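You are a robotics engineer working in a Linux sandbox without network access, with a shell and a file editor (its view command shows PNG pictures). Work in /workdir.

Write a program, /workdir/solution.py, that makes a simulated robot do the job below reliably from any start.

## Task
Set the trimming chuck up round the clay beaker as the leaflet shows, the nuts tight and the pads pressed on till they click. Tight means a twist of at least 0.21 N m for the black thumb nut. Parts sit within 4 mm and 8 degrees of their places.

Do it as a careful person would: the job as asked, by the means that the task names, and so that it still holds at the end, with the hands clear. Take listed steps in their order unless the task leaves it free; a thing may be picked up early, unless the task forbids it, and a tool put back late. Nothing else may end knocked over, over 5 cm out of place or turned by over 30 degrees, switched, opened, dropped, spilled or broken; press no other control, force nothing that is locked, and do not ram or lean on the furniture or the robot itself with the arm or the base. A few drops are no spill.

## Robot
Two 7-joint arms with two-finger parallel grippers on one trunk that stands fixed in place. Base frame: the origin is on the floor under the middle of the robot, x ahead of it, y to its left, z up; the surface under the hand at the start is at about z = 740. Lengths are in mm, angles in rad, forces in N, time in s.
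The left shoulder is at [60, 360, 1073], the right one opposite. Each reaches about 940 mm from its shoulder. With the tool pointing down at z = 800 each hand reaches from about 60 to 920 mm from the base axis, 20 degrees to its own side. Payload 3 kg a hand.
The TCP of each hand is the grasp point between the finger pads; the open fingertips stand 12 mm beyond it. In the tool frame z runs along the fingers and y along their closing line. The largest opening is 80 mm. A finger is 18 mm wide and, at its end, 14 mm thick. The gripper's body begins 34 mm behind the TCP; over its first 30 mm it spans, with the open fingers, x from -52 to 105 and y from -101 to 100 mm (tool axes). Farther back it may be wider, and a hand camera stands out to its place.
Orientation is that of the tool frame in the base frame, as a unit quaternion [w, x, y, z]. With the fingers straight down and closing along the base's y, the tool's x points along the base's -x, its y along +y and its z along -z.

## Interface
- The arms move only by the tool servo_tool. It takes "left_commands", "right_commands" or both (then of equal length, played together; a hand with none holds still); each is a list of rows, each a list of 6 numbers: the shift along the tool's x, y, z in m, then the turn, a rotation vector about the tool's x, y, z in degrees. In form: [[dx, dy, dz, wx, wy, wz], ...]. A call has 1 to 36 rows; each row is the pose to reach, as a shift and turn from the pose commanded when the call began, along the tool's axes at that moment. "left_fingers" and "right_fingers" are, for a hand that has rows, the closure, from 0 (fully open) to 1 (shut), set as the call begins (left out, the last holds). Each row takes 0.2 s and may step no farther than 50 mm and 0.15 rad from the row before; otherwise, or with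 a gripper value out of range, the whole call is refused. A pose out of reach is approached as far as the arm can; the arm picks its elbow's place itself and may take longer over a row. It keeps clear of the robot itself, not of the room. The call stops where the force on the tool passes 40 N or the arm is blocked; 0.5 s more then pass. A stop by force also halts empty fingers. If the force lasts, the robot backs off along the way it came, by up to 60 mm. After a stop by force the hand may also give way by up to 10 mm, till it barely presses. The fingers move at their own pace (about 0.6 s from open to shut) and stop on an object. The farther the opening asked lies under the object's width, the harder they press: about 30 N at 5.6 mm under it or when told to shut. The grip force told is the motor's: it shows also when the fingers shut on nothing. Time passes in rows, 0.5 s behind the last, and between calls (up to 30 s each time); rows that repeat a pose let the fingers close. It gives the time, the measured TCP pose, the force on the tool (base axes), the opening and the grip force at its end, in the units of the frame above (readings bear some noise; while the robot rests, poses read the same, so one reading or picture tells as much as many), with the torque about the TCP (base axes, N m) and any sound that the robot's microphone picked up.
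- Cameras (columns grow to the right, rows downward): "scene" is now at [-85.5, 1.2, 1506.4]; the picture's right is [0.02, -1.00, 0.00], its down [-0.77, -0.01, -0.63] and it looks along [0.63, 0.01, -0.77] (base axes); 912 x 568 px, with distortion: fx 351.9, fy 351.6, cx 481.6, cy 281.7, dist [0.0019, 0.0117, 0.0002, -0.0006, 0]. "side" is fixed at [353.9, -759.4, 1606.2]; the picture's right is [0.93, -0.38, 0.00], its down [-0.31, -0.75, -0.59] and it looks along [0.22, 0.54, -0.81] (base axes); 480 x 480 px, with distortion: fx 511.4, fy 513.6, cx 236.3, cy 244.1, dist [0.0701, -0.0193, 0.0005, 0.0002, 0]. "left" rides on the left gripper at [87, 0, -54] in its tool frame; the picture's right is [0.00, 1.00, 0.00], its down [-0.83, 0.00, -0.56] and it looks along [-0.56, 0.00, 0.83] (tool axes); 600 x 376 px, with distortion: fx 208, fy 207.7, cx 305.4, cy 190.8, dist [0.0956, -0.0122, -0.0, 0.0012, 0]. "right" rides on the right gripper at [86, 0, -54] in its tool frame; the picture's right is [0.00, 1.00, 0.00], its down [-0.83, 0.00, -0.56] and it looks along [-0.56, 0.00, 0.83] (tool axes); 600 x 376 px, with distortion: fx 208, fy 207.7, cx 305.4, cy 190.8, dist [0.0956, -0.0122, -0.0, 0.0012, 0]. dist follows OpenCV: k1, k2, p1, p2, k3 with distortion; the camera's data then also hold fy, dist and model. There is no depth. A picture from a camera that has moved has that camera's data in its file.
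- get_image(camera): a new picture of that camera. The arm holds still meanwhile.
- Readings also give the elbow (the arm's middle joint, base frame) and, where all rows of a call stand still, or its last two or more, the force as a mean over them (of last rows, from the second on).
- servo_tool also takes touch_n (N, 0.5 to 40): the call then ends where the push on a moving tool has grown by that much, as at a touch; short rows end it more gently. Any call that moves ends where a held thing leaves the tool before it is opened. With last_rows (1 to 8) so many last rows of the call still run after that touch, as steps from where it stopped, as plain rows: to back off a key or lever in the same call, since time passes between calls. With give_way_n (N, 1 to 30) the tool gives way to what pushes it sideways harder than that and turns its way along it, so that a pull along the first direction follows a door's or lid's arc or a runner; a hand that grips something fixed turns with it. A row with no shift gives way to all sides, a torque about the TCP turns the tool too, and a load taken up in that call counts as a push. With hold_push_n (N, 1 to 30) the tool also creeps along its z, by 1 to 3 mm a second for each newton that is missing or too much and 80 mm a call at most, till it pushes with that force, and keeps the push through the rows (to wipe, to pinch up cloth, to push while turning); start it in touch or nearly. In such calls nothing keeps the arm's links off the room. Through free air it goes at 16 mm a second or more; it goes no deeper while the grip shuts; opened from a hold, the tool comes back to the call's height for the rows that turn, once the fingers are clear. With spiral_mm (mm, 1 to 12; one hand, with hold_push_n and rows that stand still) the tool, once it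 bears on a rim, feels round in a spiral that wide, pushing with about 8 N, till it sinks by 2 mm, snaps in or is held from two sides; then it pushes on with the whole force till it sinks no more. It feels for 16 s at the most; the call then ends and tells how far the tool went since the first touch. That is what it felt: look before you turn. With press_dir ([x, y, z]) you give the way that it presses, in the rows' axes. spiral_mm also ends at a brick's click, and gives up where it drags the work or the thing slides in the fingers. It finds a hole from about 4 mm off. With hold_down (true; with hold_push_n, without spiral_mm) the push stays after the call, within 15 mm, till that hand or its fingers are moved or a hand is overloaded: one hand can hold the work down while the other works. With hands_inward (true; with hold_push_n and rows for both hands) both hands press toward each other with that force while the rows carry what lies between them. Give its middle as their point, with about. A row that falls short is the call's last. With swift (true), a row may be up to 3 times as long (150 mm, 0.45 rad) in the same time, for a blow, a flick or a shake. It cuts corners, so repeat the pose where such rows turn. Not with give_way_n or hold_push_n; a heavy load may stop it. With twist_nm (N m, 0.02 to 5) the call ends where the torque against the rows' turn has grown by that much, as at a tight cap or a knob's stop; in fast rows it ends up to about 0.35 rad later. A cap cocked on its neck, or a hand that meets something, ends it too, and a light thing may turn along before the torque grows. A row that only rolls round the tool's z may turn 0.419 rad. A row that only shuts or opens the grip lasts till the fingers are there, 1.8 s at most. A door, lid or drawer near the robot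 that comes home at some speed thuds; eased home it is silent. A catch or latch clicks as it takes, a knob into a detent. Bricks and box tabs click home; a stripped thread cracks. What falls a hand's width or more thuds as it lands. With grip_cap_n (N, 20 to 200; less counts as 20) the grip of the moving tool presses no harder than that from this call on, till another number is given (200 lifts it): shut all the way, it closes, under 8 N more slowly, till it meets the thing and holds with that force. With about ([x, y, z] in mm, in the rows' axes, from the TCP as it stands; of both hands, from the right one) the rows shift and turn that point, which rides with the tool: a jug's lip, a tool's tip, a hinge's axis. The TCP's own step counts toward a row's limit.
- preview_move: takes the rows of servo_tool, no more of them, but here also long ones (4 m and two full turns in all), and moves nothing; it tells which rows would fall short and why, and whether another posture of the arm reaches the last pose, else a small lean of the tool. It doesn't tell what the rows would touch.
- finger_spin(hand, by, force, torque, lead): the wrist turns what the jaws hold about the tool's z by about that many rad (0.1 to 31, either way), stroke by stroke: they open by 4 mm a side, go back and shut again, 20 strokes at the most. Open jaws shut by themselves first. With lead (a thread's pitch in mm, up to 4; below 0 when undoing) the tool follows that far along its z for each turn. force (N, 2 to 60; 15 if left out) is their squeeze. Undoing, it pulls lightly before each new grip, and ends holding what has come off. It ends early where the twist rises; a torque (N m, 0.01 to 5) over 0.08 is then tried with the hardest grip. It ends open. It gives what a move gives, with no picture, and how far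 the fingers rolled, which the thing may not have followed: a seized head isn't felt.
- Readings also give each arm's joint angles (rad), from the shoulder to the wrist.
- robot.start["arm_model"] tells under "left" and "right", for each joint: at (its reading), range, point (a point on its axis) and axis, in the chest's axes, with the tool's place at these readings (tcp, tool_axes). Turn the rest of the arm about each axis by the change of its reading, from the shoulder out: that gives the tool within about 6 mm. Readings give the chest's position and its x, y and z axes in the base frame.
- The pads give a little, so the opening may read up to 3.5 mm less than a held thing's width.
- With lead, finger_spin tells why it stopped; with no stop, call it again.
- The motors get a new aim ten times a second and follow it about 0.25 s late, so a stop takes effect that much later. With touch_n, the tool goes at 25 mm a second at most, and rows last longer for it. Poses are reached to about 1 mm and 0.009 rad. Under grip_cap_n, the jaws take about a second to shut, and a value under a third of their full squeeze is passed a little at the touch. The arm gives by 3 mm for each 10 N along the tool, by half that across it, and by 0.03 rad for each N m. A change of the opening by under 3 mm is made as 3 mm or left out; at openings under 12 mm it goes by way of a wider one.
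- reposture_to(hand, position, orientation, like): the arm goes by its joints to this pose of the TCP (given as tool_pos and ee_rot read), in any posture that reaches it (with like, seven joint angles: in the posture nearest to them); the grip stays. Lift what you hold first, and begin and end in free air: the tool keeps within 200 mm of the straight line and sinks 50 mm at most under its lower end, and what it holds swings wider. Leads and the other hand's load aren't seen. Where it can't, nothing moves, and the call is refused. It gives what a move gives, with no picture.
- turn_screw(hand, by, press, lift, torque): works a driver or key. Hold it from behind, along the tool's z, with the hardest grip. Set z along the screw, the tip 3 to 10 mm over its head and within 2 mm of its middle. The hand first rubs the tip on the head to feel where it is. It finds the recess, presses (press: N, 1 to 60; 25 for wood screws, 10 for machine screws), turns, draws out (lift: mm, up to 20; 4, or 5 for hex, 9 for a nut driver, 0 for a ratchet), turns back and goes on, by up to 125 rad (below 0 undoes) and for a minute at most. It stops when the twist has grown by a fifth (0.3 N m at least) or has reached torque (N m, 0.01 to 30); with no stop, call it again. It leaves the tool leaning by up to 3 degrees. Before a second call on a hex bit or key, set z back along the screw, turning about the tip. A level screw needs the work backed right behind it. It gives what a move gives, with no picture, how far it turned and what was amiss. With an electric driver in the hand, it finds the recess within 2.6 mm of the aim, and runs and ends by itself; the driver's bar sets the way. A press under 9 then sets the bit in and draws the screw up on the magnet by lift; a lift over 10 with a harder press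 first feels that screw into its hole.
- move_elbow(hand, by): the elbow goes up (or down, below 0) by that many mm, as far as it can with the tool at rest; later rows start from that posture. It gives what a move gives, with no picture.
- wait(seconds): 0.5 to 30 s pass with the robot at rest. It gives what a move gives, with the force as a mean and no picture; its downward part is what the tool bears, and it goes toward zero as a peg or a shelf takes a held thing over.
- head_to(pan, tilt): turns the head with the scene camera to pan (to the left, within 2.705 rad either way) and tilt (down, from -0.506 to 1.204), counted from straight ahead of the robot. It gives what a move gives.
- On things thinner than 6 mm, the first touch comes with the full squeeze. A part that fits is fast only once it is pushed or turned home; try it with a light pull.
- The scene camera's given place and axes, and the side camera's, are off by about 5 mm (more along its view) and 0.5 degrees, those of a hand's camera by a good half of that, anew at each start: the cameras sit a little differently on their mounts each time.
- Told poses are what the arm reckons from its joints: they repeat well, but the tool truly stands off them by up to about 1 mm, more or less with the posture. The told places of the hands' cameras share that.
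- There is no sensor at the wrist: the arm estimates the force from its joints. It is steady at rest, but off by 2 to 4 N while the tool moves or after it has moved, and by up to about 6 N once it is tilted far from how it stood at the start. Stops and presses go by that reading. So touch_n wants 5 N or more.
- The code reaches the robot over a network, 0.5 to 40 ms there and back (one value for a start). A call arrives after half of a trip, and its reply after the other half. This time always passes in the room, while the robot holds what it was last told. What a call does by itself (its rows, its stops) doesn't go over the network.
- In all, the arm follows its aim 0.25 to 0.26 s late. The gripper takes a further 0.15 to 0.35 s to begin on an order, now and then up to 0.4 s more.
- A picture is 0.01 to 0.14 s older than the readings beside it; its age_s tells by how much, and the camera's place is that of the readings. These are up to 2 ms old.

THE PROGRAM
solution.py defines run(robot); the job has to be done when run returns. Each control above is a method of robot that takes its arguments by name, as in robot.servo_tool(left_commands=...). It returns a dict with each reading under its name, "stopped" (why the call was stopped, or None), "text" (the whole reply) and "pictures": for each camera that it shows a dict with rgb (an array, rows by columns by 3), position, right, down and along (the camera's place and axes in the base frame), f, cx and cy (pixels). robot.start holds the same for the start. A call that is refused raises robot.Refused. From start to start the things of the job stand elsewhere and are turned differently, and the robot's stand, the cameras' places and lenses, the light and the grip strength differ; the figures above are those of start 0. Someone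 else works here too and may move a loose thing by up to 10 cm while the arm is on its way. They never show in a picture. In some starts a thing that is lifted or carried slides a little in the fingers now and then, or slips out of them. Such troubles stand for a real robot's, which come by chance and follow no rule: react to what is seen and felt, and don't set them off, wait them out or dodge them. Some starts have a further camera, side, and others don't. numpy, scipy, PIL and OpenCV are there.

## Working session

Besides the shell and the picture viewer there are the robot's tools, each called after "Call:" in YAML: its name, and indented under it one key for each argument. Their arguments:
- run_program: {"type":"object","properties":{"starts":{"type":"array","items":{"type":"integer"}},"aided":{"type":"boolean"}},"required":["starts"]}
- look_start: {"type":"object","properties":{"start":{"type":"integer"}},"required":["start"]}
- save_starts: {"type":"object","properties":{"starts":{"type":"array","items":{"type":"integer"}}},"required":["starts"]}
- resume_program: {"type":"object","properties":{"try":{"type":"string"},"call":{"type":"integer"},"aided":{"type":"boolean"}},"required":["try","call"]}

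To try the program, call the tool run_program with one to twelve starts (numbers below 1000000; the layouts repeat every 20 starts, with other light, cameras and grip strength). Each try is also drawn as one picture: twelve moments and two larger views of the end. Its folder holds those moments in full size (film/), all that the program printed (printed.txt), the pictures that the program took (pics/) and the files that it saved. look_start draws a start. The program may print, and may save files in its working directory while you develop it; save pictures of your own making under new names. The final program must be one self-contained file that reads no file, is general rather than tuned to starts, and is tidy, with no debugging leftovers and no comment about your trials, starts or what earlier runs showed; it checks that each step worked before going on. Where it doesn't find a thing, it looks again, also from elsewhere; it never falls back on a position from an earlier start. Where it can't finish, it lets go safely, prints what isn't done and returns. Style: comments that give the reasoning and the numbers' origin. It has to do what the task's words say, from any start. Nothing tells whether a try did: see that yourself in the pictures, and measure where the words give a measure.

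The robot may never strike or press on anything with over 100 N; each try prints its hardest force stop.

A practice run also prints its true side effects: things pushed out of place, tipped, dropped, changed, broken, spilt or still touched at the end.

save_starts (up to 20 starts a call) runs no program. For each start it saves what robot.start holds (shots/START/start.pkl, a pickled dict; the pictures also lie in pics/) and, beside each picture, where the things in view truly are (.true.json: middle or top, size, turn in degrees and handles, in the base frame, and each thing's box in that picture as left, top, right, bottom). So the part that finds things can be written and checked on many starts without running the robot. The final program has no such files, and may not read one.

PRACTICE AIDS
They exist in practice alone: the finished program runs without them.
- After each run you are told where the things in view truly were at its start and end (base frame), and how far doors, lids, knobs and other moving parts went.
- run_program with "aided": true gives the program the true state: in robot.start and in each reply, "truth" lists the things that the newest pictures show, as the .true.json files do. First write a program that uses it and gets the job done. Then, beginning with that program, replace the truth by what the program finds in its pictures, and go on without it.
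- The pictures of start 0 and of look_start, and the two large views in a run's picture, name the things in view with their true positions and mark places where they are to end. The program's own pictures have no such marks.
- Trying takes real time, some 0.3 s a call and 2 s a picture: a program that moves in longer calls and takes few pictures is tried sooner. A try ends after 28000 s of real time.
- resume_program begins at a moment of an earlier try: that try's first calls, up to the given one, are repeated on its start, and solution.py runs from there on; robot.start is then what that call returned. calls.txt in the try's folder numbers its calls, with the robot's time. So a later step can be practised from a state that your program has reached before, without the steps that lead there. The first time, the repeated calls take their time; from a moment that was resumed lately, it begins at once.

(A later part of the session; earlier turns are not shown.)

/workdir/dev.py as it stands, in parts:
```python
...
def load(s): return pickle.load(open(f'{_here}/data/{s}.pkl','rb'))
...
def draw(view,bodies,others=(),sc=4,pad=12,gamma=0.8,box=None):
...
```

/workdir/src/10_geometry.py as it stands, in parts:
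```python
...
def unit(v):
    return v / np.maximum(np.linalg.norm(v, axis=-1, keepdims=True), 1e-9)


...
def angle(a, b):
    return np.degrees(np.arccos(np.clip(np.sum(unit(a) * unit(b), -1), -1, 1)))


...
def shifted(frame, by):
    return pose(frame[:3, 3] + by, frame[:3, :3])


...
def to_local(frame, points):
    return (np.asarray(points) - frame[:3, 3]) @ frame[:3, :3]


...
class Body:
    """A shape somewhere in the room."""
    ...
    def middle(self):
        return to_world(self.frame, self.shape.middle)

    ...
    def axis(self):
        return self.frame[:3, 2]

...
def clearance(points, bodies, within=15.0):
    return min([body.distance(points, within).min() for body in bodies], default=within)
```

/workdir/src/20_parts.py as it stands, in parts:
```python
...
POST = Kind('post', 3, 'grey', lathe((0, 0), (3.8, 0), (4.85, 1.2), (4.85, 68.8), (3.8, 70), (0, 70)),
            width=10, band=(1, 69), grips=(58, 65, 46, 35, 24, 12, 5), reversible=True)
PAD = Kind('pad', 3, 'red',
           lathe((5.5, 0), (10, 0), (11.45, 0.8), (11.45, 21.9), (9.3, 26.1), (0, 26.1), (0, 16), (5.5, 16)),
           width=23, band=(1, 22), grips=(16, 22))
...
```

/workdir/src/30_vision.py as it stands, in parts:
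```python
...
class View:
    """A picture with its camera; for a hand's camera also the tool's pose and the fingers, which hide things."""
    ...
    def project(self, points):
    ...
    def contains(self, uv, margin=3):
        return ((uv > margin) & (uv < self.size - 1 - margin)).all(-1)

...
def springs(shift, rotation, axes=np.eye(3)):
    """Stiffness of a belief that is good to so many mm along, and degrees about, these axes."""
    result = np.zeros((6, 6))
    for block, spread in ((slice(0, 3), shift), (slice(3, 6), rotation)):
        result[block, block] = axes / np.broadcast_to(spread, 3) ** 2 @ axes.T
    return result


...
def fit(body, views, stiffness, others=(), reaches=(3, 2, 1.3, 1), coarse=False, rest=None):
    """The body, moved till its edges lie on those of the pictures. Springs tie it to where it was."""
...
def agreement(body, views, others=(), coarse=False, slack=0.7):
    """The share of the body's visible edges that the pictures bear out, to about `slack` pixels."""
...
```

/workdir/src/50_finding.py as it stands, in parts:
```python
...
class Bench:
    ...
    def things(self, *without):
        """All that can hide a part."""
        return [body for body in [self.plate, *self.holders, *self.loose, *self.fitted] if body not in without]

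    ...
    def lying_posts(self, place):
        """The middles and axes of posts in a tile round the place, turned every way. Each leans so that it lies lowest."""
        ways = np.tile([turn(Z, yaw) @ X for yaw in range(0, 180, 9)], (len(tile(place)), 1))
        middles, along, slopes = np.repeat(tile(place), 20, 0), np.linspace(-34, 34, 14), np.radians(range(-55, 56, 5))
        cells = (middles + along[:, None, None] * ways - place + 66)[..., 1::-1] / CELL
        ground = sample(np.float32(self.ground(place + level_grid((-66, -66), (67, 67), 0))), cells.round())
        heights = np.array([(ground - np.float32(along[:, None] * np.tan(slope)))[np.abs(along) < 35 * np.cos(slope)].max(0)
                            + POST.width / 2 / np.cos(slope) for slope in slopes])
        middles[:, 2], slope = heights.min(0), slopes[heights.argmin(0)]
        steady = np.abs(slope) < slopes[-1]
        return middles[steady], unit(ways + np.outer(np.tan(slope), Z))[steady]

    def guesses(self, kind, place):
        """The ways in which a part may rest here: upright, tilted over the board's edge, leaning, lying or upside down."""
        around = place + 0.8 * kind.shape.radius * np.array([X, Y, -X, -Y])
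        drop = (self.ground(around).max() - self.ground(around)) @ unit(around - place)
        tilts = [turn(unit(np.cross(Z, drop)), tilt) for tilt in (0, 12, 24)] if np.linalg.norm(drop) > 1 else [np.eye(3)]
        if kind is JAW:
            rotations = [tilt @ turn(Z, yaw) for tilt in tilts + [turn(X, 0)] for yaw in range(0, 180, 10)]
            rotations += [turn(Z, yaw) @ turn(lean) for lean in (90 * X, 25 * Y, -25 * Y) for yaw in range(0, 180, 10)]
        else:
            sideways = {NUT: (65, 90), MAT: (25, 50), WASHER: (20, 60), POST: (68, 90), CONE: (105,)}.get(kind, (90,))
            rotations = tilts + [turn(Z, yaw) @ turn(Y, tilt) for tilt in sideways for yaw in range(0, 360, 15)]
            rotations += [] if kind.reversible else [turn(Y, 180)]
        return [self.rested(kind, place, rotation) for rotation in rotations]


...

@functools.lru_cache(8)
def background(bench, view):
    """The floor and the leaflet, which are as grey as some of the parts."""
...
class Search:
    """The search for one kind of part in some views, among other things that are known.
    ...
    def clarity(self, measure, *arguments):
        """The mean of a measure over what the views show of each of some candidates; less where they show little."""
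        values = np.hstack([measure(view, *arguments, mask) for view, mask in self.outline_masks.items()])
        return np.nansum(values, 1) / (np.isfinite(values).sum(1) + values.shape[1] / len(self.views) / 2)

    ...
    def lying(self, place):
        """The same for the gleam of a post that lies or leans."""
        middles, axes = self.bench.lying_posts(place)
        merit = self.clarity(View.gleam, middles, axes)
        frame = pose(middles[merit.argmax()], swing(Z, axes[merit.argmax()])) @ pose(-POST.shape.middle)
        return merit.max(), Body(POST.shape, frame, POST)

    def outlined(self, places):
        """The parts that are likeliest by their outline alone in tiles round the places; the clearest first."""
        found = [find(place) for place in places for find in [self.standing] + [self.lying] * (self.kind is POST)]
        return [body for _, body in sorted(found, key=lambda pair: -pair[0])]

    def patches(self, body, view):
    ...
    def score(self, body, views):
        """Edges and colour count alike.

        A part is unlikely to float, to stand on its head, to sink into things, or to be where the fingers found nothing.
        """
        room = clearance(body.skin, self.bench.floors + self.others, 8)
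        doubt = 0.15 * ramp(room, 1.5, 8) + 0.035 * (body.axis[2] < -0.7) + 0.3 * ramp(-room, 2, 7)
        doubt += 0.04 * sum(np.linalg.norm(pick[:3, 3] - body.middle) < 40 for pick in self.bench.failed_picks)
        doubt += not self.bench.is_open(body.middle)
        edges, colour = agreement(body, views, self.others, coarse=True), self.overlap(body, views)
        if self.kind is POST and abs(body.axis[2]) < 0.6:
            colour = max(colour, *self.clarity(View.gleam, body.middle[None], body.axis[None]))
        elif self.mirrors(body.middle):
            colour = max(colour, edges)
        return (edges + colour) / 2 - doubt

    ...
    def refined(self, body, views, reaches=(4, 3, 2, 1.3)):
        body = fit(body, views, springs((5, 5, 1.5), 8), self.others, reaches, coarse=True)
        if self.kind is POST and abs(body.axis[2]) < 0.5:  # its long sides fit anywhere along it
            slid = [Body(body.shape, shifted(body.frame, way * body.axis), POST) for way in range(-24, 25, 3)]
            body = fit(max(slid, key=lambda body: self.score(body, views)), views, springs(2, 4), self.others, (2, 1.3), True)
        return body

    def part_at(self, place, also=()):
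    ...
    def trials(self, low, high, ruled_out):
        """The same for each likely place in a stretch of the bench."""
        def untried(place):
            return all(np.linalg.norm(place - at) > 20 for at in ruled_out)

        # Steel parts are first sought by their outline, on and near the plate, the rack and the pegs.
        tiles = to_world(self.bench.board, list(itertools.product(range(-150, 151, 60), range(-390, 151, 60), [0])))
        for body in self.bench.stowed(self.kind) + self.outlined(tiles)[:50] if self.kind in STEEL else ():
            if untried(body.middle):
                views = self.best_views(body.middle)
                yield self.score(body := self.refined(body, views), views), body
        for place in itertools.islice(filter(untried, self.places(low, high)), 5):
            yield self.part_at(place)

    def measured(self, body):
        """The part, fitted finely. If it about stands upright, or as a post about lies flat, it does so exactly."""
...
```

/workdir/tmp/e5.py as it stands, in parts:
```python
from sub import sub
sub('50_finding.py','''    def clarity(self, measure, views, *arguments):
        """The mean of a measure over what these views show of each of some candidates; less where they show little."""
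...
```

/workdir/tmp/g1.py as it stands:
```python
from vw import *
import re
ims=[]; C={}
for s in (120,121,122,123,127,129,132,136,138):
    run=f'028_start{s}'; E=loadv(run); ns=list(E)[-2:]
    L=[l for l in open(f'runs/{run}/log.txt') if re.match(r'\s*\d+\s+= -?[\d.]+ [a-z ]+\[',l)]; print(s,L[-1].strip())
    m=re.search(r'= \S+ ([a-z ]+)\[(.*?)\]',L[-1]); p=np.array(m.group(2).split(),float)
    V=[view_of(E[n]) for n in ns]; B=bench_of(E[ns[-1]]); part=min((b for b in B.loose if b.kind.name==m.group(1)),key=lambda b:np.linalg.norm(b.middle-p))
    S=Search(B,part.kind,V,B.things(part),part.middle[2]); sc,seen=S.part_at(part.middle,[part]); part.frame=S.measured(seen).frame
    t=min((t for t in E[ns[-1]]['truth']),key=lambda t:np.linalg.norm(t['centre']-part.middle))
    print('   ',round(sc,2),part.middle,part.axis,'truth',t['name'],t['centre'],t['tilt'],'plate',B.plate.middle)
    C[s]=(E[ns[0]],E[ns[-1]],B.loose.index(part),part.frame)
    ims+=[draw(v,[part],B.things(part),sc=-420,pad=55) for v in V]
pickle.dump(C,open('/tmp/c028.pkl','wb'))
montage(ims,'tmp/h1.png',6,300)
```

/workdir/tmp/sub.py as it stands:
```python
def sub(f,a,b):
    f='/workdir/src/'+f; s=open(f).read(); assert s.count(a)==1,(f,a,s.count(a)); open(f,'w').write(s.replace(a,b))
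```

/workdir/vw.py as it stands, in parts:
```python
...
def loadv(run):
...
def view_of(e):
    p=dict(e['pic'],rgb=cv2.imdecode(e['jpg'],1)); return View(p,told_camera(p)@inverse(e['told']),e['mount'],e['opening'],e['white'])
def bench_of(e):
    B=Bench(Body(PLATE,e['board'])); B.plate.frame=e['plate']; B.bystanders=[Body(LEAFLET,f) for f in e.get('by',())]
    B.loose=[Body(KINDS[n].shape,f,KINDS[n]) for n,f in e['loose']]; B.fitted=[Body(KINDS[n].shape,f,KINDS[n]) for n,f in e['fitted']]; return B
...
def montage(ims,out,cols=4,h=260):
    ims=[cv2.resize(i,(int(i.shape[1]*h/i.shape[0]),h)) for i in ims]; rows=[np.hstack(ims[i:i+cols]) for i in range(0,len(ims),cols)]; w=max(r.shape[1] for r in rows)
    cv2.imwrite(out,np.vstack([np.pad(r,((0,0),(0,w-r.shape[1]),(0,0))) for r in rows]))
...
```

```bash
cd /workdir && pkill -f tmp/lt.py; cat > tmp/l4.py <<'EOF'
from vw import *
C=pickle.load(open('data/lost.pkl','rb')); ims=[]; K=[]
for c in C:
    if c['kind']!='post' or not c['truth'] or c['truth']['centre'][2]<700 or not 30<c['truth']['tilt']<150: continue
    E=loadv(c['run']); p=np.array(c['truth']['centre'])
    W=[E[n] for n in c['close']]; P=[W[i:i+2] for i in range(0,len(W),2)]; P=[w for w in P if all((v:=view_of(e)).contains(v.project(p),30) for e in w)]
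    P.sort(key=lambda w:sum(np.linalg.norm(view_of(e).eye-p) for e in w))
    if P: K.append((c['run'],c['truth'],P[0]))
pickle.dump(K,open('/tmp/close.pkl','wb')); print(len(K))
EOF
./py tmp/l4.py; cat > tmp/l5.py <<'EOF'
from vw import *
ims=[]
for run,t,es in pickle.load(open('/tmp/close.pkl','rb')):
    p=np.array(t['centre']); B=bench_of(es[-1]); B.loose=[b for b in B.loose if b.kind is not POST or np.linalg.norm(b.middle-p)>70 or b.axis[2]>.99 and abs(b.middle[2]-787)<2]; V=[view_of(e) for e in es]
    at=p+(4,-5,0); S=Search(B,POST,V,B.things(),np.inf)
    def show(b):
        d=b.middle-p
        return f'| s{S.score(b,V):.2f} e{agreement(b,V,S.others,coarse=True):.2f} g{S.clarity(View.gleam,b.middle[None],b.axis[None])[0]:.2f} r{clearance(b.skin,B.floors+S.others,8):.1f} ({d@b.axis:.1f} {d@unit(np.cross(b.axis+1e-3*X,Z)):.1f} {(d-b.axis*(d@b.axis))[2]:.1f}) t{90-abs(90-angle(b.axis,Z)):.0f}'
    _,b=S.lying(at); r=S.refined(b,V); m=S.measured(r)
    print(run[9:],90-abs(90-t['tilt']),show(b),show(r),show(m))
    if t['tilt']!=90: ims+=[draw(v,[m],B.things(),sc=-420,pad=15) for v in V]
montage(ims,'tmp/h1.png',6,230)
EOF
./py tmp/l5.py
```

```text
31
104 79 | s0.32 e0.23 g0.67 r-4.2 (4.8 0.0 0.6) t75 | s0.54 e0.44 g0.66 r-2.2 (1.4 0.8 -2.1) t77 | s0.53 e0.44 g0.66 r-2.2 (1.5 0.8 -2.1) t77
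109 90 | s0.43 e0.24 g0.62 r-1.2 (3.8 1.6 0.0) t90 | s0.56 e0.51 g0.60 r0.5 (-0.4 0.3 -0.6) t89 | s0.56 e0.51 g0.61 r1.2 (-0.4 0.1 -0.2) t90
115 90 | s0.54 e0.34 g0.75 r1.8 (1.4 -0.0 -0.0) t90 | s0.60 e0.52 g0.68 r-1.5 (-0.1 0.6 -2.1) t87 | s0.58 e0.41 g0.75 r0.5 (0.0 0.5 -0.2) t90
100 90 | s0.46 e0.24 g0.67 r-0.5 (15.9 1.2 5.4) t70 | s0.45 e0.28 g0.61 r0.2 (15.5 1.5 6.6) t70 | s0.45 e0.28 g0.61 r0.2 (15.5 1.5 6.6) t70
100 57 | s0.40 e0.23 g0.56 r-1.0 (2.7 -1.0 1.1) t65 | s0.56 e0.54 g0.57 r-1.0 (0.5 -0.0 0.2) t62 | s0.58 e0.56 g0.57 r-0.8 (0.4 -0.0 0.2) t61
107 90 | s0.49 e0.20 g0.77 r0.1 (-2.8 0.0 0.0) t90 | s0.63 e0.48 g0.78 r-0.3 (-0.6 -0.1 -0.3) t90 | s0.63 e0.48 g0.78 r-0.0 (-0.7 -0.2 -0.2) t90
112 90 | s0.40 e0.14 g0.66 r0.2 (4.5 0.0 0.0) t90 | s0.26 e0.20 g0.53 r-3.7 (-20.5 0.8 -1.0) t77 | s0.21 e0.21 g0.53 r-4.6 (-20.2 0.9 -1.6) t76
112 90 | s0.46 e0.14 g0.77 r0.2 (-4.4 0.7 -0.0) t90 | s0.57 e0.37 g0.77 r-0.7 (0.0 0.7 -0.7) t90 | s0.57 e0.37 g0.77 r-0.0 (0.1 0.6 -0.2) t90
112 90 | s0.47 e0.20 g0.74 r0.8 (2.2 -0.4 0.0) t90 | s0.65 e0.57 g0.74 r1.0 (-0.8 -0.5 0.5) t90 | s0.65 e0.55 g0.74 r0.8 (-0.6 -0.5 -0.2) t90
112 90 | s0.44 e0.29 g0.59 r0.8 (2.2 -0.4 0.0) t90 | s0.55 e0.53 g0.57 r0.5 (-0.2 0.2 -0.2) t90 | s0.55 e0.53 g0.57 r0.8 (-0.2 0.2 -0.2) t90
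112 90 | s0.49 e0.28 g0.71 r0.2 (1.8 -1.3 0.0) t90 | s0.57 e0.44 g0.70 r-0.5 (0.4 -0.5 -0.6) t90 | s0.58 e0.44 g0.71 r-0.0 (0.5 -0.4 -0.2) t90
112 90 | s0.45 e0.14 g0.77 r0.2 (-5.4 -0.5 -0.0) t90 | s0.41 e0.35 g0.69 r-3.9 (0.0 -0.3 -3.5) t89 | s0.40 e0.35 g0.69 r-4.0 (0.0 -0.3 -3.5) t89
112 90 | s0.47 e0.17 g0.77 r0.2 (-5.4 -0.5 -0.0) t90 | s0.31 e0.27 g0.68 r-4.8 (-6.1 -0.5 -2.5) t85 | s0.26 e0.27 g0.66 r-5.3 (-6.3 -0.3 -2.8) t84
112 90 | s0.45 e0.13 g0.77 r0.2 (-5.4 -0.5 -0.0) t90 | s0.44 e0.36 g0.70 r-3.5 (-2.7 -0.5 -3.5) t90 | s0.43 e0.36 g0.70 r-3.7 (-2.7 -0.5 -3.5) t89
119 90 | s0.50 e0.23 g0.78 r-1.1 (-2.2 -0.4 0.0) t90 | s0.58 e0.43 g0.73 r-1.7 (1.1 0.3 -1.9) t90 | s0.55 e0.33 g0.77 r-0.0 (0.9 0.2 -0.2) t90
120 79 | s0.50 e0.37 g0.64 r1.8 (-2.2 -0.0 0.5) t80 | s0.65 e0.68 g0.63 r1.8 (0.3 0.6 0.4) t79 | s0.66 e0.69 g0.63 r1.5 (0.3 0.6 0.4) t79
120 80 | s0.46 e0.37 g0.64 r-2.8 (4.4 0.0 -0.7) t80 | s0.62 e0.62 g0.63 r0.0 (0.1 0.4 -1.5) t80 | s0.63 e0.62 g0.63 r0.0 (0.2 0.4 -1.5) t80
120 80 | s0.51 e0.28 g0.74 r-1.0 (1.8 -1.3 -0.2) t80 | s0.63 e0.52 g0.73 r-0.5 (0.7 -0.7 -1.9) t80 | s0.62 e0.51 g0.73 r-0.2 (0.7 -0.7 -1.9) t80
121 90 | s0.46 e0.26 g0.67 r1.8 (4.4 -0.7 -0.0) t90 | s0.55 e0.47 g0.62 r-1.8 (2.7 -0.3 -2.0) t88 | s0.51 e0.35 g0.66 r1.5 (2.5 0.0 -0.2) t90
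121 90 | s0.49 e0.25 g0.73 r0.2 (2.6 3.2 -0.0) t90 | s0.46 e0.33 g0.72 r-3.1 (3.1 3.4 -0.9) t86 | s0.46 e0.34 g0.72 r-3.1 (2.9 3.5 -1.0) t86
123 90 | s0.49 e0.23 g0.74 r0.1 (-2.0 -2.0 0.0) t90 | s0.62 e0.50 g0.73 r-0.8 (0.2 -0.2 -0.9) t90 | s0.61 e0.45 g0.77 r-0.0 (0.1 -0.2 -0.2) t90
123 90 | s0.46 e0.23 g0.69 r0.2 (-2.1 0.7 -0.0) t90 | s0.54 e0.40 g0.67 r-1.9 (0.4 -0.1 -1.7) t89 | s0.55 e0.38 g0.72 r-0.0 (0.9 -0.8 -0.2) t90
127 62 | s0.50 e0.31 g0.68 r-0.8 (4.9 -0.7 0.0) t65 | s0.67 e0.58 g0.76 r-0.1 (0.5 -0.3 -0.3) t62 | s0.68 e0.59 g0.76 r-0.4 (0.3 -0.4 -0.4) t62
129 80 | s0.39 e0.11 g0.66 r-1.8 (4.0 -2.0 -0.6) t80 | s0.58 e0.39 g0.76 r-1.0 (3.1 -1.1 0.3) t78 | s0.57 e0.38 g0.76 r-1.0 (3.2 -1.1 0.5) t78
131 90 | s0.41 e0.16 g0.66 r1.2 (4.0 2.1 0.0) t90 | s0.60 e0.56 g0.63 r0.5 (-0.5 0.2 -0.8) t90 | s0.59 e0.53 g0.65 r1.0 (-0.3 0.2 -0.2) t90
132 73 | s0.47 e0.26 g0.69 r1.0 (2.3 -0.7 0.0) t70 | s0.62 e0.50 g0.74 r0.8 (-0.5 0.3 -0.6) t73 | s0.61 e0.50 g0.73 r0.8 (-0.5 0.3 -0.6) t73
132 73 | s0.43 e0.19 g0.68 r1.0 (4.6 1.4 0.2) t70 | s0.51 e0.35 g0.66 r0.3 (10.4 0.7 0.1) t73 | s0.51 e0.35 g0.66 r0.2 (10.0 0.7 0.1) t73
132 73 | s0.45 e0.21 g0.68 r1.0 (4.6 1.4 0.2) t70 | s0.65 e0.56 g0.73 r0.7 (-0.2 0.4 0.3) t73 | s0.65 e0.56 g0.73 r0.7 (-0.2 0.4 0.2) t73
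136 75 | s0.45 e0.24 g0.66 r-1.5 (5.3 -0.0 -2.1) t75 | s0.56 e0.49 g0.62 r-1.5 (0.1 0.7 -2.3) t77 | s0.56 e0.49 g0.62 r-1.5 (0.0 0.7 -2.4) t77
136 75 | s0.51 e0.26 g0.76 r-1.5 (-3.1 0.0 -1.4) t80 | s0.59 e0.44 g0.74 r-1.9 (0.6 -0.1 -1.2) t79 | s0.59 e0.43 g0.74 r-1.9 (0.5 -0.1 -1.2) t79
138 43 | s0.31 e0.20 g0.50 r-2.8 (-5.3 -19.2 21.8) t55 | s0.24 e0.24 g0.35 r-1.0 (-6.9 -19.5 20.5) t53 | s0.24 e0.24 g0.45 r-1.2 (-6.6 -19.4 20.7) t53
```

View /workdir/tmp/h1.png

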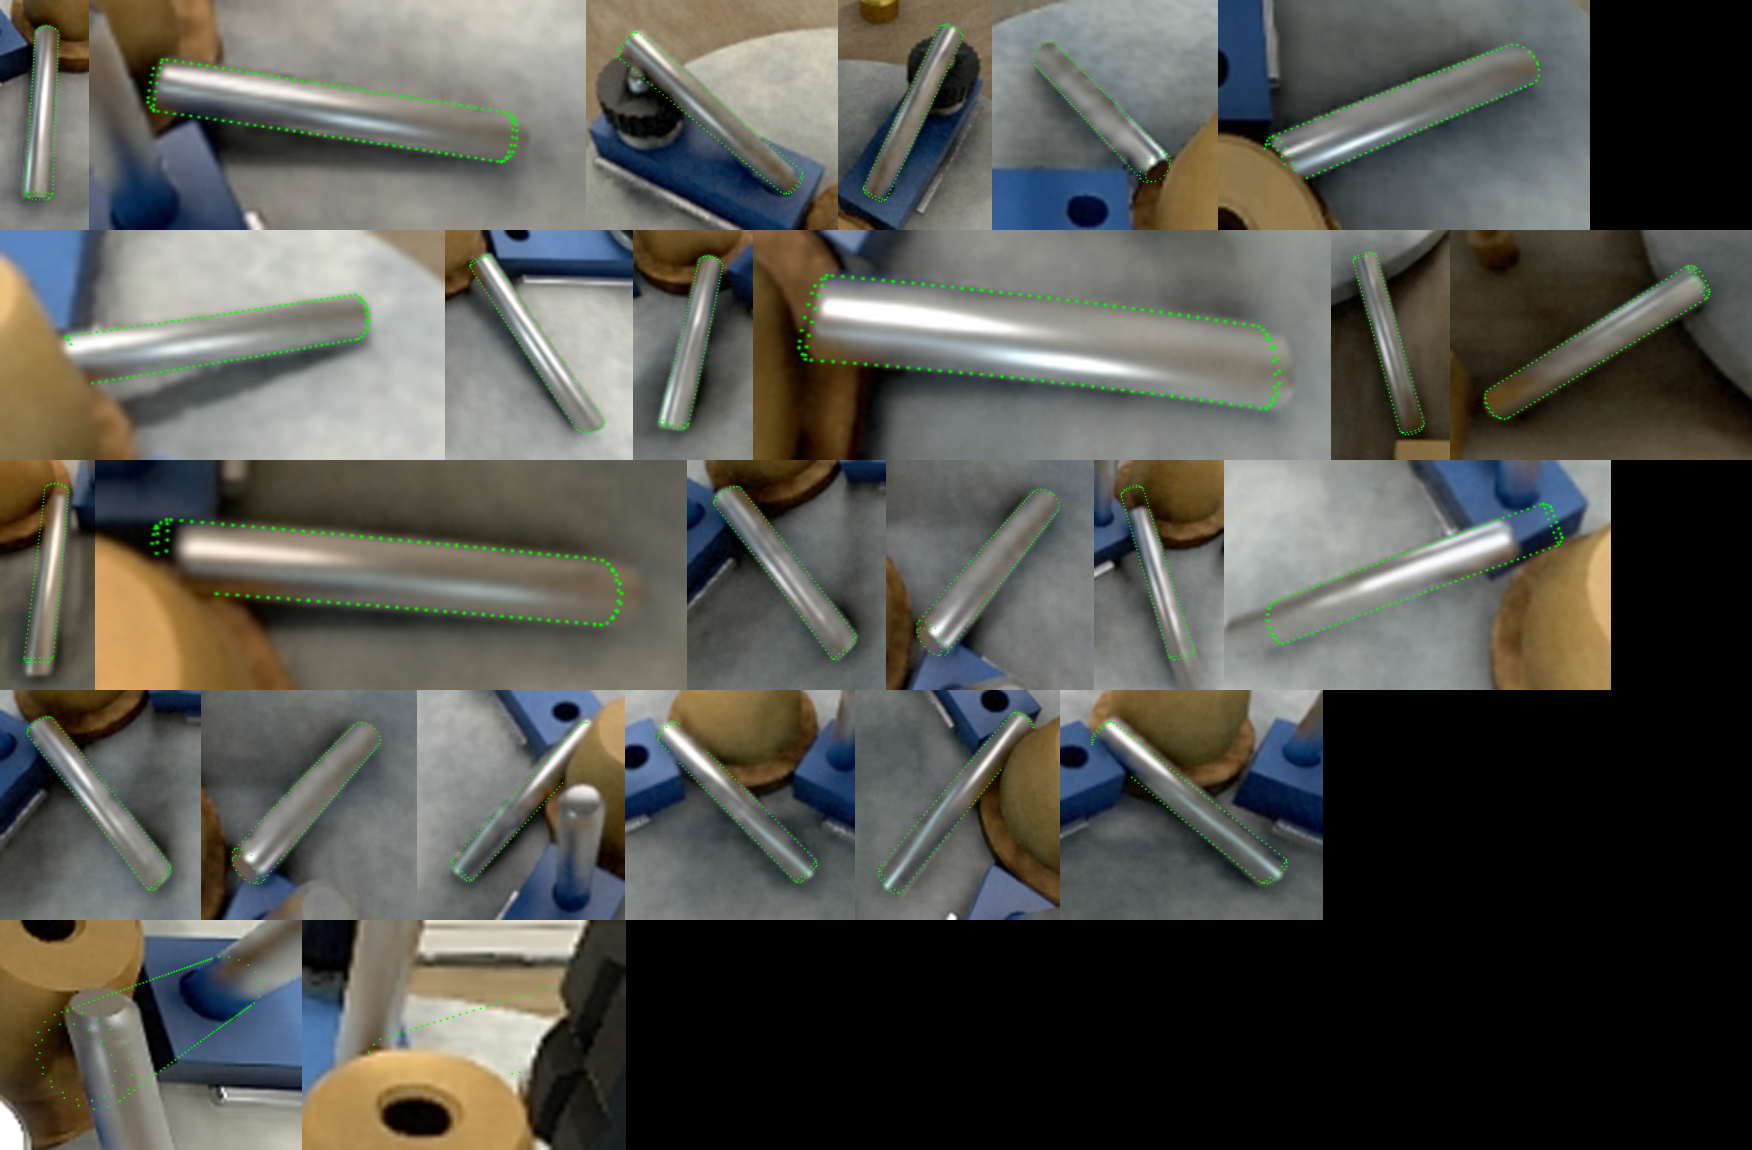

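```bash
cd /workdir && cat > tmp/e6.py <<'EOF'
from sub import sub
sub('50_finding.py','''        body = fit(body, views, springs((5, 5, 1.5), 8), self.others, reaches, coarse=True)
        if self.kind is POST and abs(body.axis[2]) < 0.5:  # its long sides fit anywhere along it
            slid = [Body(body.shape, shifted(body.frame, way * body.axis), POST) for way in range(-24, 25, 3)]
            body = fit(max(slid, key=lambda body: self.score(body, views)), views, springs(2, 4), self.others, (2, 1.3), True)
        return body
''','''        if not gleams(body):
            return fit(body, views, springs((5, 5, 1.5), 8), self.others, reaches, coarse=True)
        # Its long sides fit anywhere along it, and its streaks may pass for them, so it is kept on a short rein.
        give = 0.1 if abs(body.axis[2]) < 0.03 else 1.5
        for longest in (16, 6):
            slid = [Body(POST.shape, shifted(body.frame, way * body.axis), POST) for way in range(-longest, longest + 1, 2)]
            body = max(slid, key=lambda body: self.score(body, views))
            body = fit(body, views, springs((2, 2, give), (2 * give, 2 * give, 4)), self.others, (2.5, 1.8, 1.3), coarse=True)
        return body
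''')
sub('50_finding.py','''        if self.kind is POST and abs(body.axis[2]) < 0.6:
''','''        if gleams(body):
''')
sub('50_finding.py','''@functools.lru_cache(8)
def background''','''def gleams(body):
    """Whether it is a post that lies or leans far, and so mirrors the lamps in a streak."""
    return body.kind is POST and abs(body.axis[2]) < 0.8


@functools.lru_cache(8)
def background''')
sub('50_finding.py','POST: (68, 90), ','POST: (), ')
sub('50_finding.py','''        found = [find(place) for place in places for find in [self.standing] + [self.lying] * (self.kind is POST)]
        return [body for _, body in sorted(found, key=lambda pair: -pair[0])]
''','''        finds = [(self.lying, 8)] * (self.kind is POST) + [(self.standing, 40)]
        return [body for find, count in finds for _, body in sorted(map(find, places), key=lambda pair: -pair[0])[:count]]
''')
sub('50_finding.py','self.outlined(tiles)[:50]','self.outlined(tiles)')
EOF
./py tmp/e6.py; ./py tmp/l5.py | cut -d'|' -f1,3,4
```

```text
104 79 | s0.55 e0.44 g0.66 r-2.0 (1.3 0.8 -2.0) t77 | s0.53 e0.44 g0.66 r-2.2 (1.4 0.8 -2.1) t77
109 90 | s0.56 e0.50 g0.61 r1.4 (-0.4 0.0 -0.0) t90 | s0.56 e0.50 g0.61 r1.2 (-0.3 0.1 -0.2) t90
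115 90 | s0.67 e0.59 g0.75 r0.5 (0.0 -0.3 -0.0) t90 | s0.67 e0.59 g0.75 r0.2 (-0.1 -0.3 -0.2) t90
100 90 | s0.45 e0.28 g0.62 r0.0 (15.4 1.7 6.4) t70 | s0.45 e0.28 g0.62 r0.2 (15.4 1.6 6.4) t70
100 57 | s0.54 e0.52 g0.57 r-1.5 (0.5 -0.0 0.1) t64 | s0.55 e0.53 g0.57 r-1.5 (0.4 -0.0 0.2) t63
107 90 | s0.63 e0.47 g0.78 r0.1 (-0.8 -0.2 -0.0) t90 | s0.63 e0.48 g0.78 r-0.0 (-0.7 -0.2 -0.2) t90
112 90 | s0.50 e0.30 g0.70 r0.2 (-0.5 1.1 0.0) t90 | s0.51 e0.30 g0.71 r0.0 (-0.5 1.2 -0.2) t90
112 90 | s0.57 e0.37 g0.77 r0.2 (0.1 0.5 -0.0) t90 | s0.57 e0.37 g0.77 r-0.0 (0.1 0.6 -0.2) t90
112 90 | s0.65 e0.56 g0.74 r0.8 (-0.8 -0.5 0.0) t90 | s0.64 e0.55 g0.74 r0.8 (-0.5 -0.5 -0.2) t90
112 90 | s0.55 e0.53 g0.58 r0.8 (-0.2 0.2 -0.0) t90 | s0.55 e0.53 g0.57 r0.8 (-0.2 0.2 -0.2) t90
112 90 | s0.57 e0.44 g0.71 r0.1 (0.6 -0.4 -0.0) t90 | s0.57 e0.44 g0.71 r-0.0 (0.5 -0.4 -0.2) t90
112 90 | s0.58 e0.39 g0.76 r0.2 (-0.2 -0.1 0.0) t90 | s0.58 e0.39 g0.76 r0.0 (-0.2 -0.0 -0.1) t90
112 90 | s0.49 e0.29 g0.69 r0.1 (-0.7 -1.6 -0.0) t90 | s0.49 e0.30 g0.67 r-0.0 (-1.1 -2.0 -0.2) t90
112 90 | s0.58 e0.40 g0.77 r0.2 (0.1 -0.3 0.0) t90 | s0.58 e0.39 g0.76 r0.0 (0.0 -0.2 -0.1) t90
119 90 | s0.55 e0.32 g0.77 r0.1 (0.8 0.1 -0.0) t90 | s0.55 e0.32 g0.77 r-0.1 (0.7 0.1 -0.2) t90
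120 79 | s0.66 e0.70 g0.63 r1.8 (0.4 0.6 0.4) t79 | s0.65 e0.67 g0.63 r1.5 (0.3 0.6 0.4) t79
120 80 | s0.62 e0.62 g0.63 r0.0 (0.1 0.4 -1.5) t80 | s0.62 e0.62 g0.63 r0.0 (0.1 0.4 -1.5) t80
120 80 | s0.62 e0.51 g0.74 r-0.5 (-0.2 -0.7 -1.5) t79 | s0.63 e0.52 g0.74 r-0.5 (-0.2 -0.7 -1.5) t79
121 90 | s0.47 e0.39 g0.56 r1.8 (1.0 -1.7 -0.0) t90 | s0.46 e0.39 g0.54 r1.5 (1.1 -1.8 -0.2) t90
121 90 | s0.49 e0.27 g0.71 r0.2 (2.0 3.9 -0.0) t90 | s0.49 e0.27 g0.71 r-0.0 (1.7 3.9 -0.2) t90
123 90 | s0.60 e0.44 g0.77 r0.1 (0.0 -0.4 -0.0) t90 | s0.61 e0.46 g0.77 r-0.0 (0.1 -0.3 -0.2) t90
123 90 | s0.48 e0.24 g0.71 r0.2 (-3.7 1.1 -0.0) t90 | s0.47 e0.23 g0.71 r-0.0 (-3.9 1.0 -0.2) t90
127 62 | s0.68 e0.59 g0.76 r-0.4 (0.3 -0.4 -0.5) t62 | s0.68 e0.59 g0.76 r-0.5 (0.2 -0.4 -0.5) t62
129 80 | s0.59 e0.44 g0.75 r0.7 (-0.8 -1.1 0.1) t78 | s0.60 e0.45 g0.75 r0.5 (-0.8 -1.2 0.5) t77
131 90 | s0.58 e0.50 g0.66 r1.2 (-0.2 0.2 -0.1) t90 | s0.59 e0.53 g0.65 r1.0 (-0.2 0.2 -0.2) t90
132 73 | s0.59 e0.46 g0.73 r0.5 (-0.8 0.4 -0.0) t71 | s0.60 e0.48 g0.73 r0.8 (-0.7 0.4 -0.2) t72
132 73 | s0.52 e0.36 g0.68 r0.2 (6.4 0.7 0.0) t73 | s0.51 e0.36 g0.67 r0.1 (6.7 0.7 0.1) t73
132 73 | s0.65 e0.56 g0.73 r0.8 (-0.2 0.4 0.3) t73 | s0.65 e0.56 g0.73 r0.7 (-0.2 0.4 0.2) t73
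136 75 | s0.56 e0.50 g0.61 r-1.5 (-0.1 0.7 -2.3) t77 | s0.55 e0.49 g0.61 r-1.5 (-0.1 0.7 -2.4) t77
136 75 | s0.61 e0.46 g0.75 r-0.8 (0.1 0.0 -0.7) t77 | s0.62 e0.49 g0.76 r-0.8 (0.0 0.0 -0.6) t76
138 43 | s0.33 e0.26 g0.45 r2.7 (-15.3 -19.0 21.4) t55 | s0.32 e0.25 g0.44 r2.7 (-15.2 -19.0 21.4) t55
```

```bash
cd /workdir && sed -i 's/np.linspace(-34, 34, 14)/np.linspace(-32, 32, 14)/' src/50_finding.py && ./py tmp/l5.py | cut -d'|' -f1,4 | awk 'NR<6 || NR>15' && sed -i 's/for s in (120,121,122,123,127,129,132,136,138)/for s in (121,122)/' tmp/g1.py && ./py tmp/g1.py
```

```text
104 79 | s0.53 e0.44 g0.66 r-2.2 (1.5 0.8 -2.1) t78
109 90 | s0.56 e0.50 g0.61 r1.2 (-0.3 0.1 -0.2) t90
115 90 | s0.67 e0.59 g0.75 r0.2 (-0.1 -0.3 -0.2) t90
100 90 | s0.47 e0.31 g0.63 r-2.1 (16.1 0.4 2.6) t72
100 57 | s0.50 e0.47 g0.53 r-1.2 (0.5 0.2 1.2) t67
120 79 | s0.66 e0.69 g0.63 r1.5 (0.3 0.6 0.4) t79
120 80 | s0.62 e0.62 g0.63 r0.0 (0.1 0.4 -1.6) t80
120 80 | s0.62 e0.51 g0.73 r-0.5 (-0.2 -0.7 -1.5) t79
121 90 | s0.47 e0.39 g0.54 r1.5 (1.1 -1.8 -0.2) t90
121 90 | s0.49 e0.27 g0.71 r-0.0 (1.7 3.9 -0.2) t90
123 90 | s0.61 e0.46 g0.77 r-0.0 (0.1 -0.3 -0.2) t90
123 90 | s0.47 e0.23 g0.71 r-0.0 (-3.9 1.0 -0.2) t90
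127 62 | s0.68 e0.59 g0.76 r-0.5 (0.2 -0.4 -0.5) t62
129 80 | s0.61 e0.47 g0.75 r-1.0 (-0.6 -0.5 -0.8) t81
131 90 | s0.59 e0.53 g0.65 r1.0 (-0.2 0.2 -0.2) t90
132 73 | s0.61 e0.50 g0.73 r0.7 (-0.5 0.3 -0.7) t73
132 73 | s0.50 e0.34 g0.66 r-0.3 (7.4 1.4 2.0) t78
132 73 | s0.65 e0.56 g0.73 r0.6 (-0.2 0.4 0.2) t73
136 75 | s0.55 e0.49 g0.61 r-1.5 (-0.1 0.7 -2.3) t77
136 75 | s0.63 e0.50 g0.76 r-0.8 (0.0 0.0 -0.5) t76
138 43 | s0.33 e0.23 g0.43 r0.2 (-9.8 -17.3 25.5) t61
121 1533     = 0.76 spinner[569.7 183.9 761.7] t0
    0.76 [569.7  183.87 761.73] [ 0. -0.  1.] truth brass trimming spinner [570.0, 183.0, 762.0] 0 plate [717.08  24.97 797.34]
122 471   = 0.48 washer[671.2 -89.3 753.7] t0
    0.59 [670.63 -89.08 753.7 ] [ 0. -0.  1.] truth nylon washer [672.0, -88.0, 754.0] 180 plate [614.26  23.97 797.12]
```

View /workdir/tmp/h1.png

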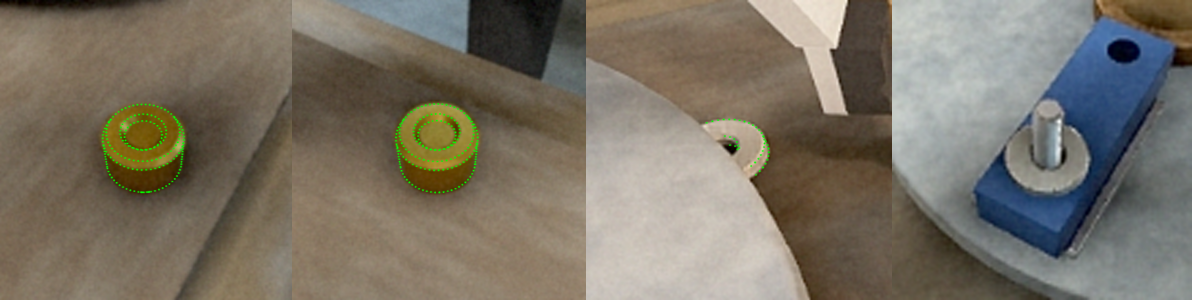

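```bash
cd /workdir && sed -n 1800,1930p runs/028_start121/log.txt | grep -v " \. servo\| \. move_\|\. pic" | cut -c1-190; cat > tmp/g2.py <<'EOF'
from vw import *
E=loadv('028_start121'); ns=[n for n in E if n>1490]; print(ns)
e=E[ns[-1]]; B=bench_of(e)
for b in B.loose+B.fitted: print(b.kind.name,to_local(B.board,b.middle),b.axis)
pad=[b for b in B.loose if b.kind is PAD]
ims=[draw(view_of(E[n]),pad[-1:],B.things(pad[-1]),sc=-420,pad=75) for n in ns[1:5]]
montage(ims,'tmp/h1.png',6,350)
EOF
./py tmp/g2.py
```

```text
1437  > press_pad pad[694.2  62.5 849.8] t0
1444   = True
1444  > press_pad pad[694.2  62.5 849.8] t0
1444   = True
1444 > fit_pad post[693.8 -11.  816.2] t1 post@[693.6 -10.6 781.3]
1444  > move_toward pad@[693.8 -11.4 836.2]
1444   > take left pad at [ 568.7 -132.5  762.7] cost 9.6 lean 56 b 35 open 35 to [693.8 -11.4 836.2]
1451    last look 0.78 pad[ 569.1 -131.7  762.7] t90
1456   > put left pad@[693.8 -11.4 836.2] 
1458    INJECT pad d21 [660.6 -41.2 894.5]
1460    . wait r 0 t2539 [ 380.4 -579.6 1049.1] F [ 1.4  1.9 -0.2] Tz-0.02 w0.0 y-0.11 {'seconds': 1.0} 
1463   > confirm left pad@[693.8 -11.4 836.2]
1465    chuck plate [0.5 0.8 0.  0.  0.  0.4] a0.70
1465    > inspect pad[694.8 -11.5 849.4] t0 pad[694.6 -11.9 853.1] t0 pad[695.  -11.  856.2] t0 pad[695.1 -11.2 859.8] t0 pad[694.8 -10.7 863.1] t0 pad[695.1 -10.9 866.6] t0 pad[693.8 -12.1 
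1474     = 0.11 pad[694.8 -11.5 849.4] t0 0.20@836 0.18@840 0.15@843 0.13@847
1474    !! Mishap('the pad is not plainly in its place')
1474   !! Mishap('the pad is not plainly in its place')
1474  > take_stock
1493   > inspect pad[646.8  43.3 792.7] t93
1504    = 0.74 pad[647.   44.  793.5] t86
1504  > move_toward pad@[694.6 -10.8 836.2]
1504   > take left spinner at [567.   92.1 761.7] cost 0.6 lean 0 b 0 open 40 to [569.5 184.8 752. ]
1510    last look 0.76 spinner[567.8  92.3 761.8] t0
1515   > lay_down left spinner at [567.8  92.3 761.8] cost 0.6 lean 0 b 0 open 40 to [569.5 184.8 752. ]
1515    > put left spinner@[569.5 184.8 752. ] 
1520     chuck plate [ 1.5 -0.9  0.3  0.   0.   0. ] a0.60
1520     hold [ 0.3  0.  -0.2 -0.   0.3 -0. ] a0.55 truth [0.5 0.6 0.1] tilt 0.3/0
1523     chuck plate [ 0.3 -0.4  0.   0.   0.   0. ] a0.73
1523     hold [ 0.1  0.  -0.1  0.   0.2 -0. ] a0.54 truth [ 0.4  1.2 -0.2] tilt 0.3/1
1527    > inspect spinner[569.5 184.8 761.7] t0
1533     = 0.76 spinner[569.7 183.9 761.7] t0
1533  > move_toward pad@[696.5 -12.1 836.6]
1533   !! Unfinished('the pad can not be gripped where it lies')
1533  !! Unfinished('the pad can not be gripped where it lies')
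[1493, 1498, 1504, 1510, 1520, 1523, 1530, 1533]
beaker [ 95.44 320.97  43.94] [-0.  0.  1.]
pad [-67.87  19.05  41.48] [ 0.36 -0.93  0.07]
spinner [-145.   160.     9.7] [0. 0. 1.]
cork mat [ 1.93 -0.51 35.13] [-0.01 -0.01  1.  ]
cone [ 1.64  0.01 60.15] [-0. -0.  1.]
jaw [73.59 -0.89 38.78] [-0. -0.  1.]
jaw [-33.73  61.23  38.82] [-0. -0.  1.]
jaw [-33.04 -61.72  38.49] [0. 0. 1.]
washer [96.56  1.21 49.66] [0.01 0.   1.  ]
washer [-45.7   81.14  50.02] [-0.  0.  1.]
washer [-43.85 -82.52  49.8 ] [-0.  0.  1.]
thumb nut [96.4   0.58 60.14] [0.01 0.   1.  ]
thumb nut [-45.42  81.19  60.95] [0.01 0.   1.  ]
thumb nut [-44.29 -82.15  60.21] [-0.01  0.01  1.  ]
post [44.01 -0.14 64.97] [0.   0.01 1.  ]
post [-18.2   36.44  65.  ] [ 0.01 -0.01  1.  ]
post [-18.52 -36.82  64.56] [-0.   -0.01  1.  ]
pad [44.95 -0.28 98.03] [0.01 0.01 1.  ]
pad [-18.47  36.71  98.22] [-0.01 -0.01  1.  ]
```

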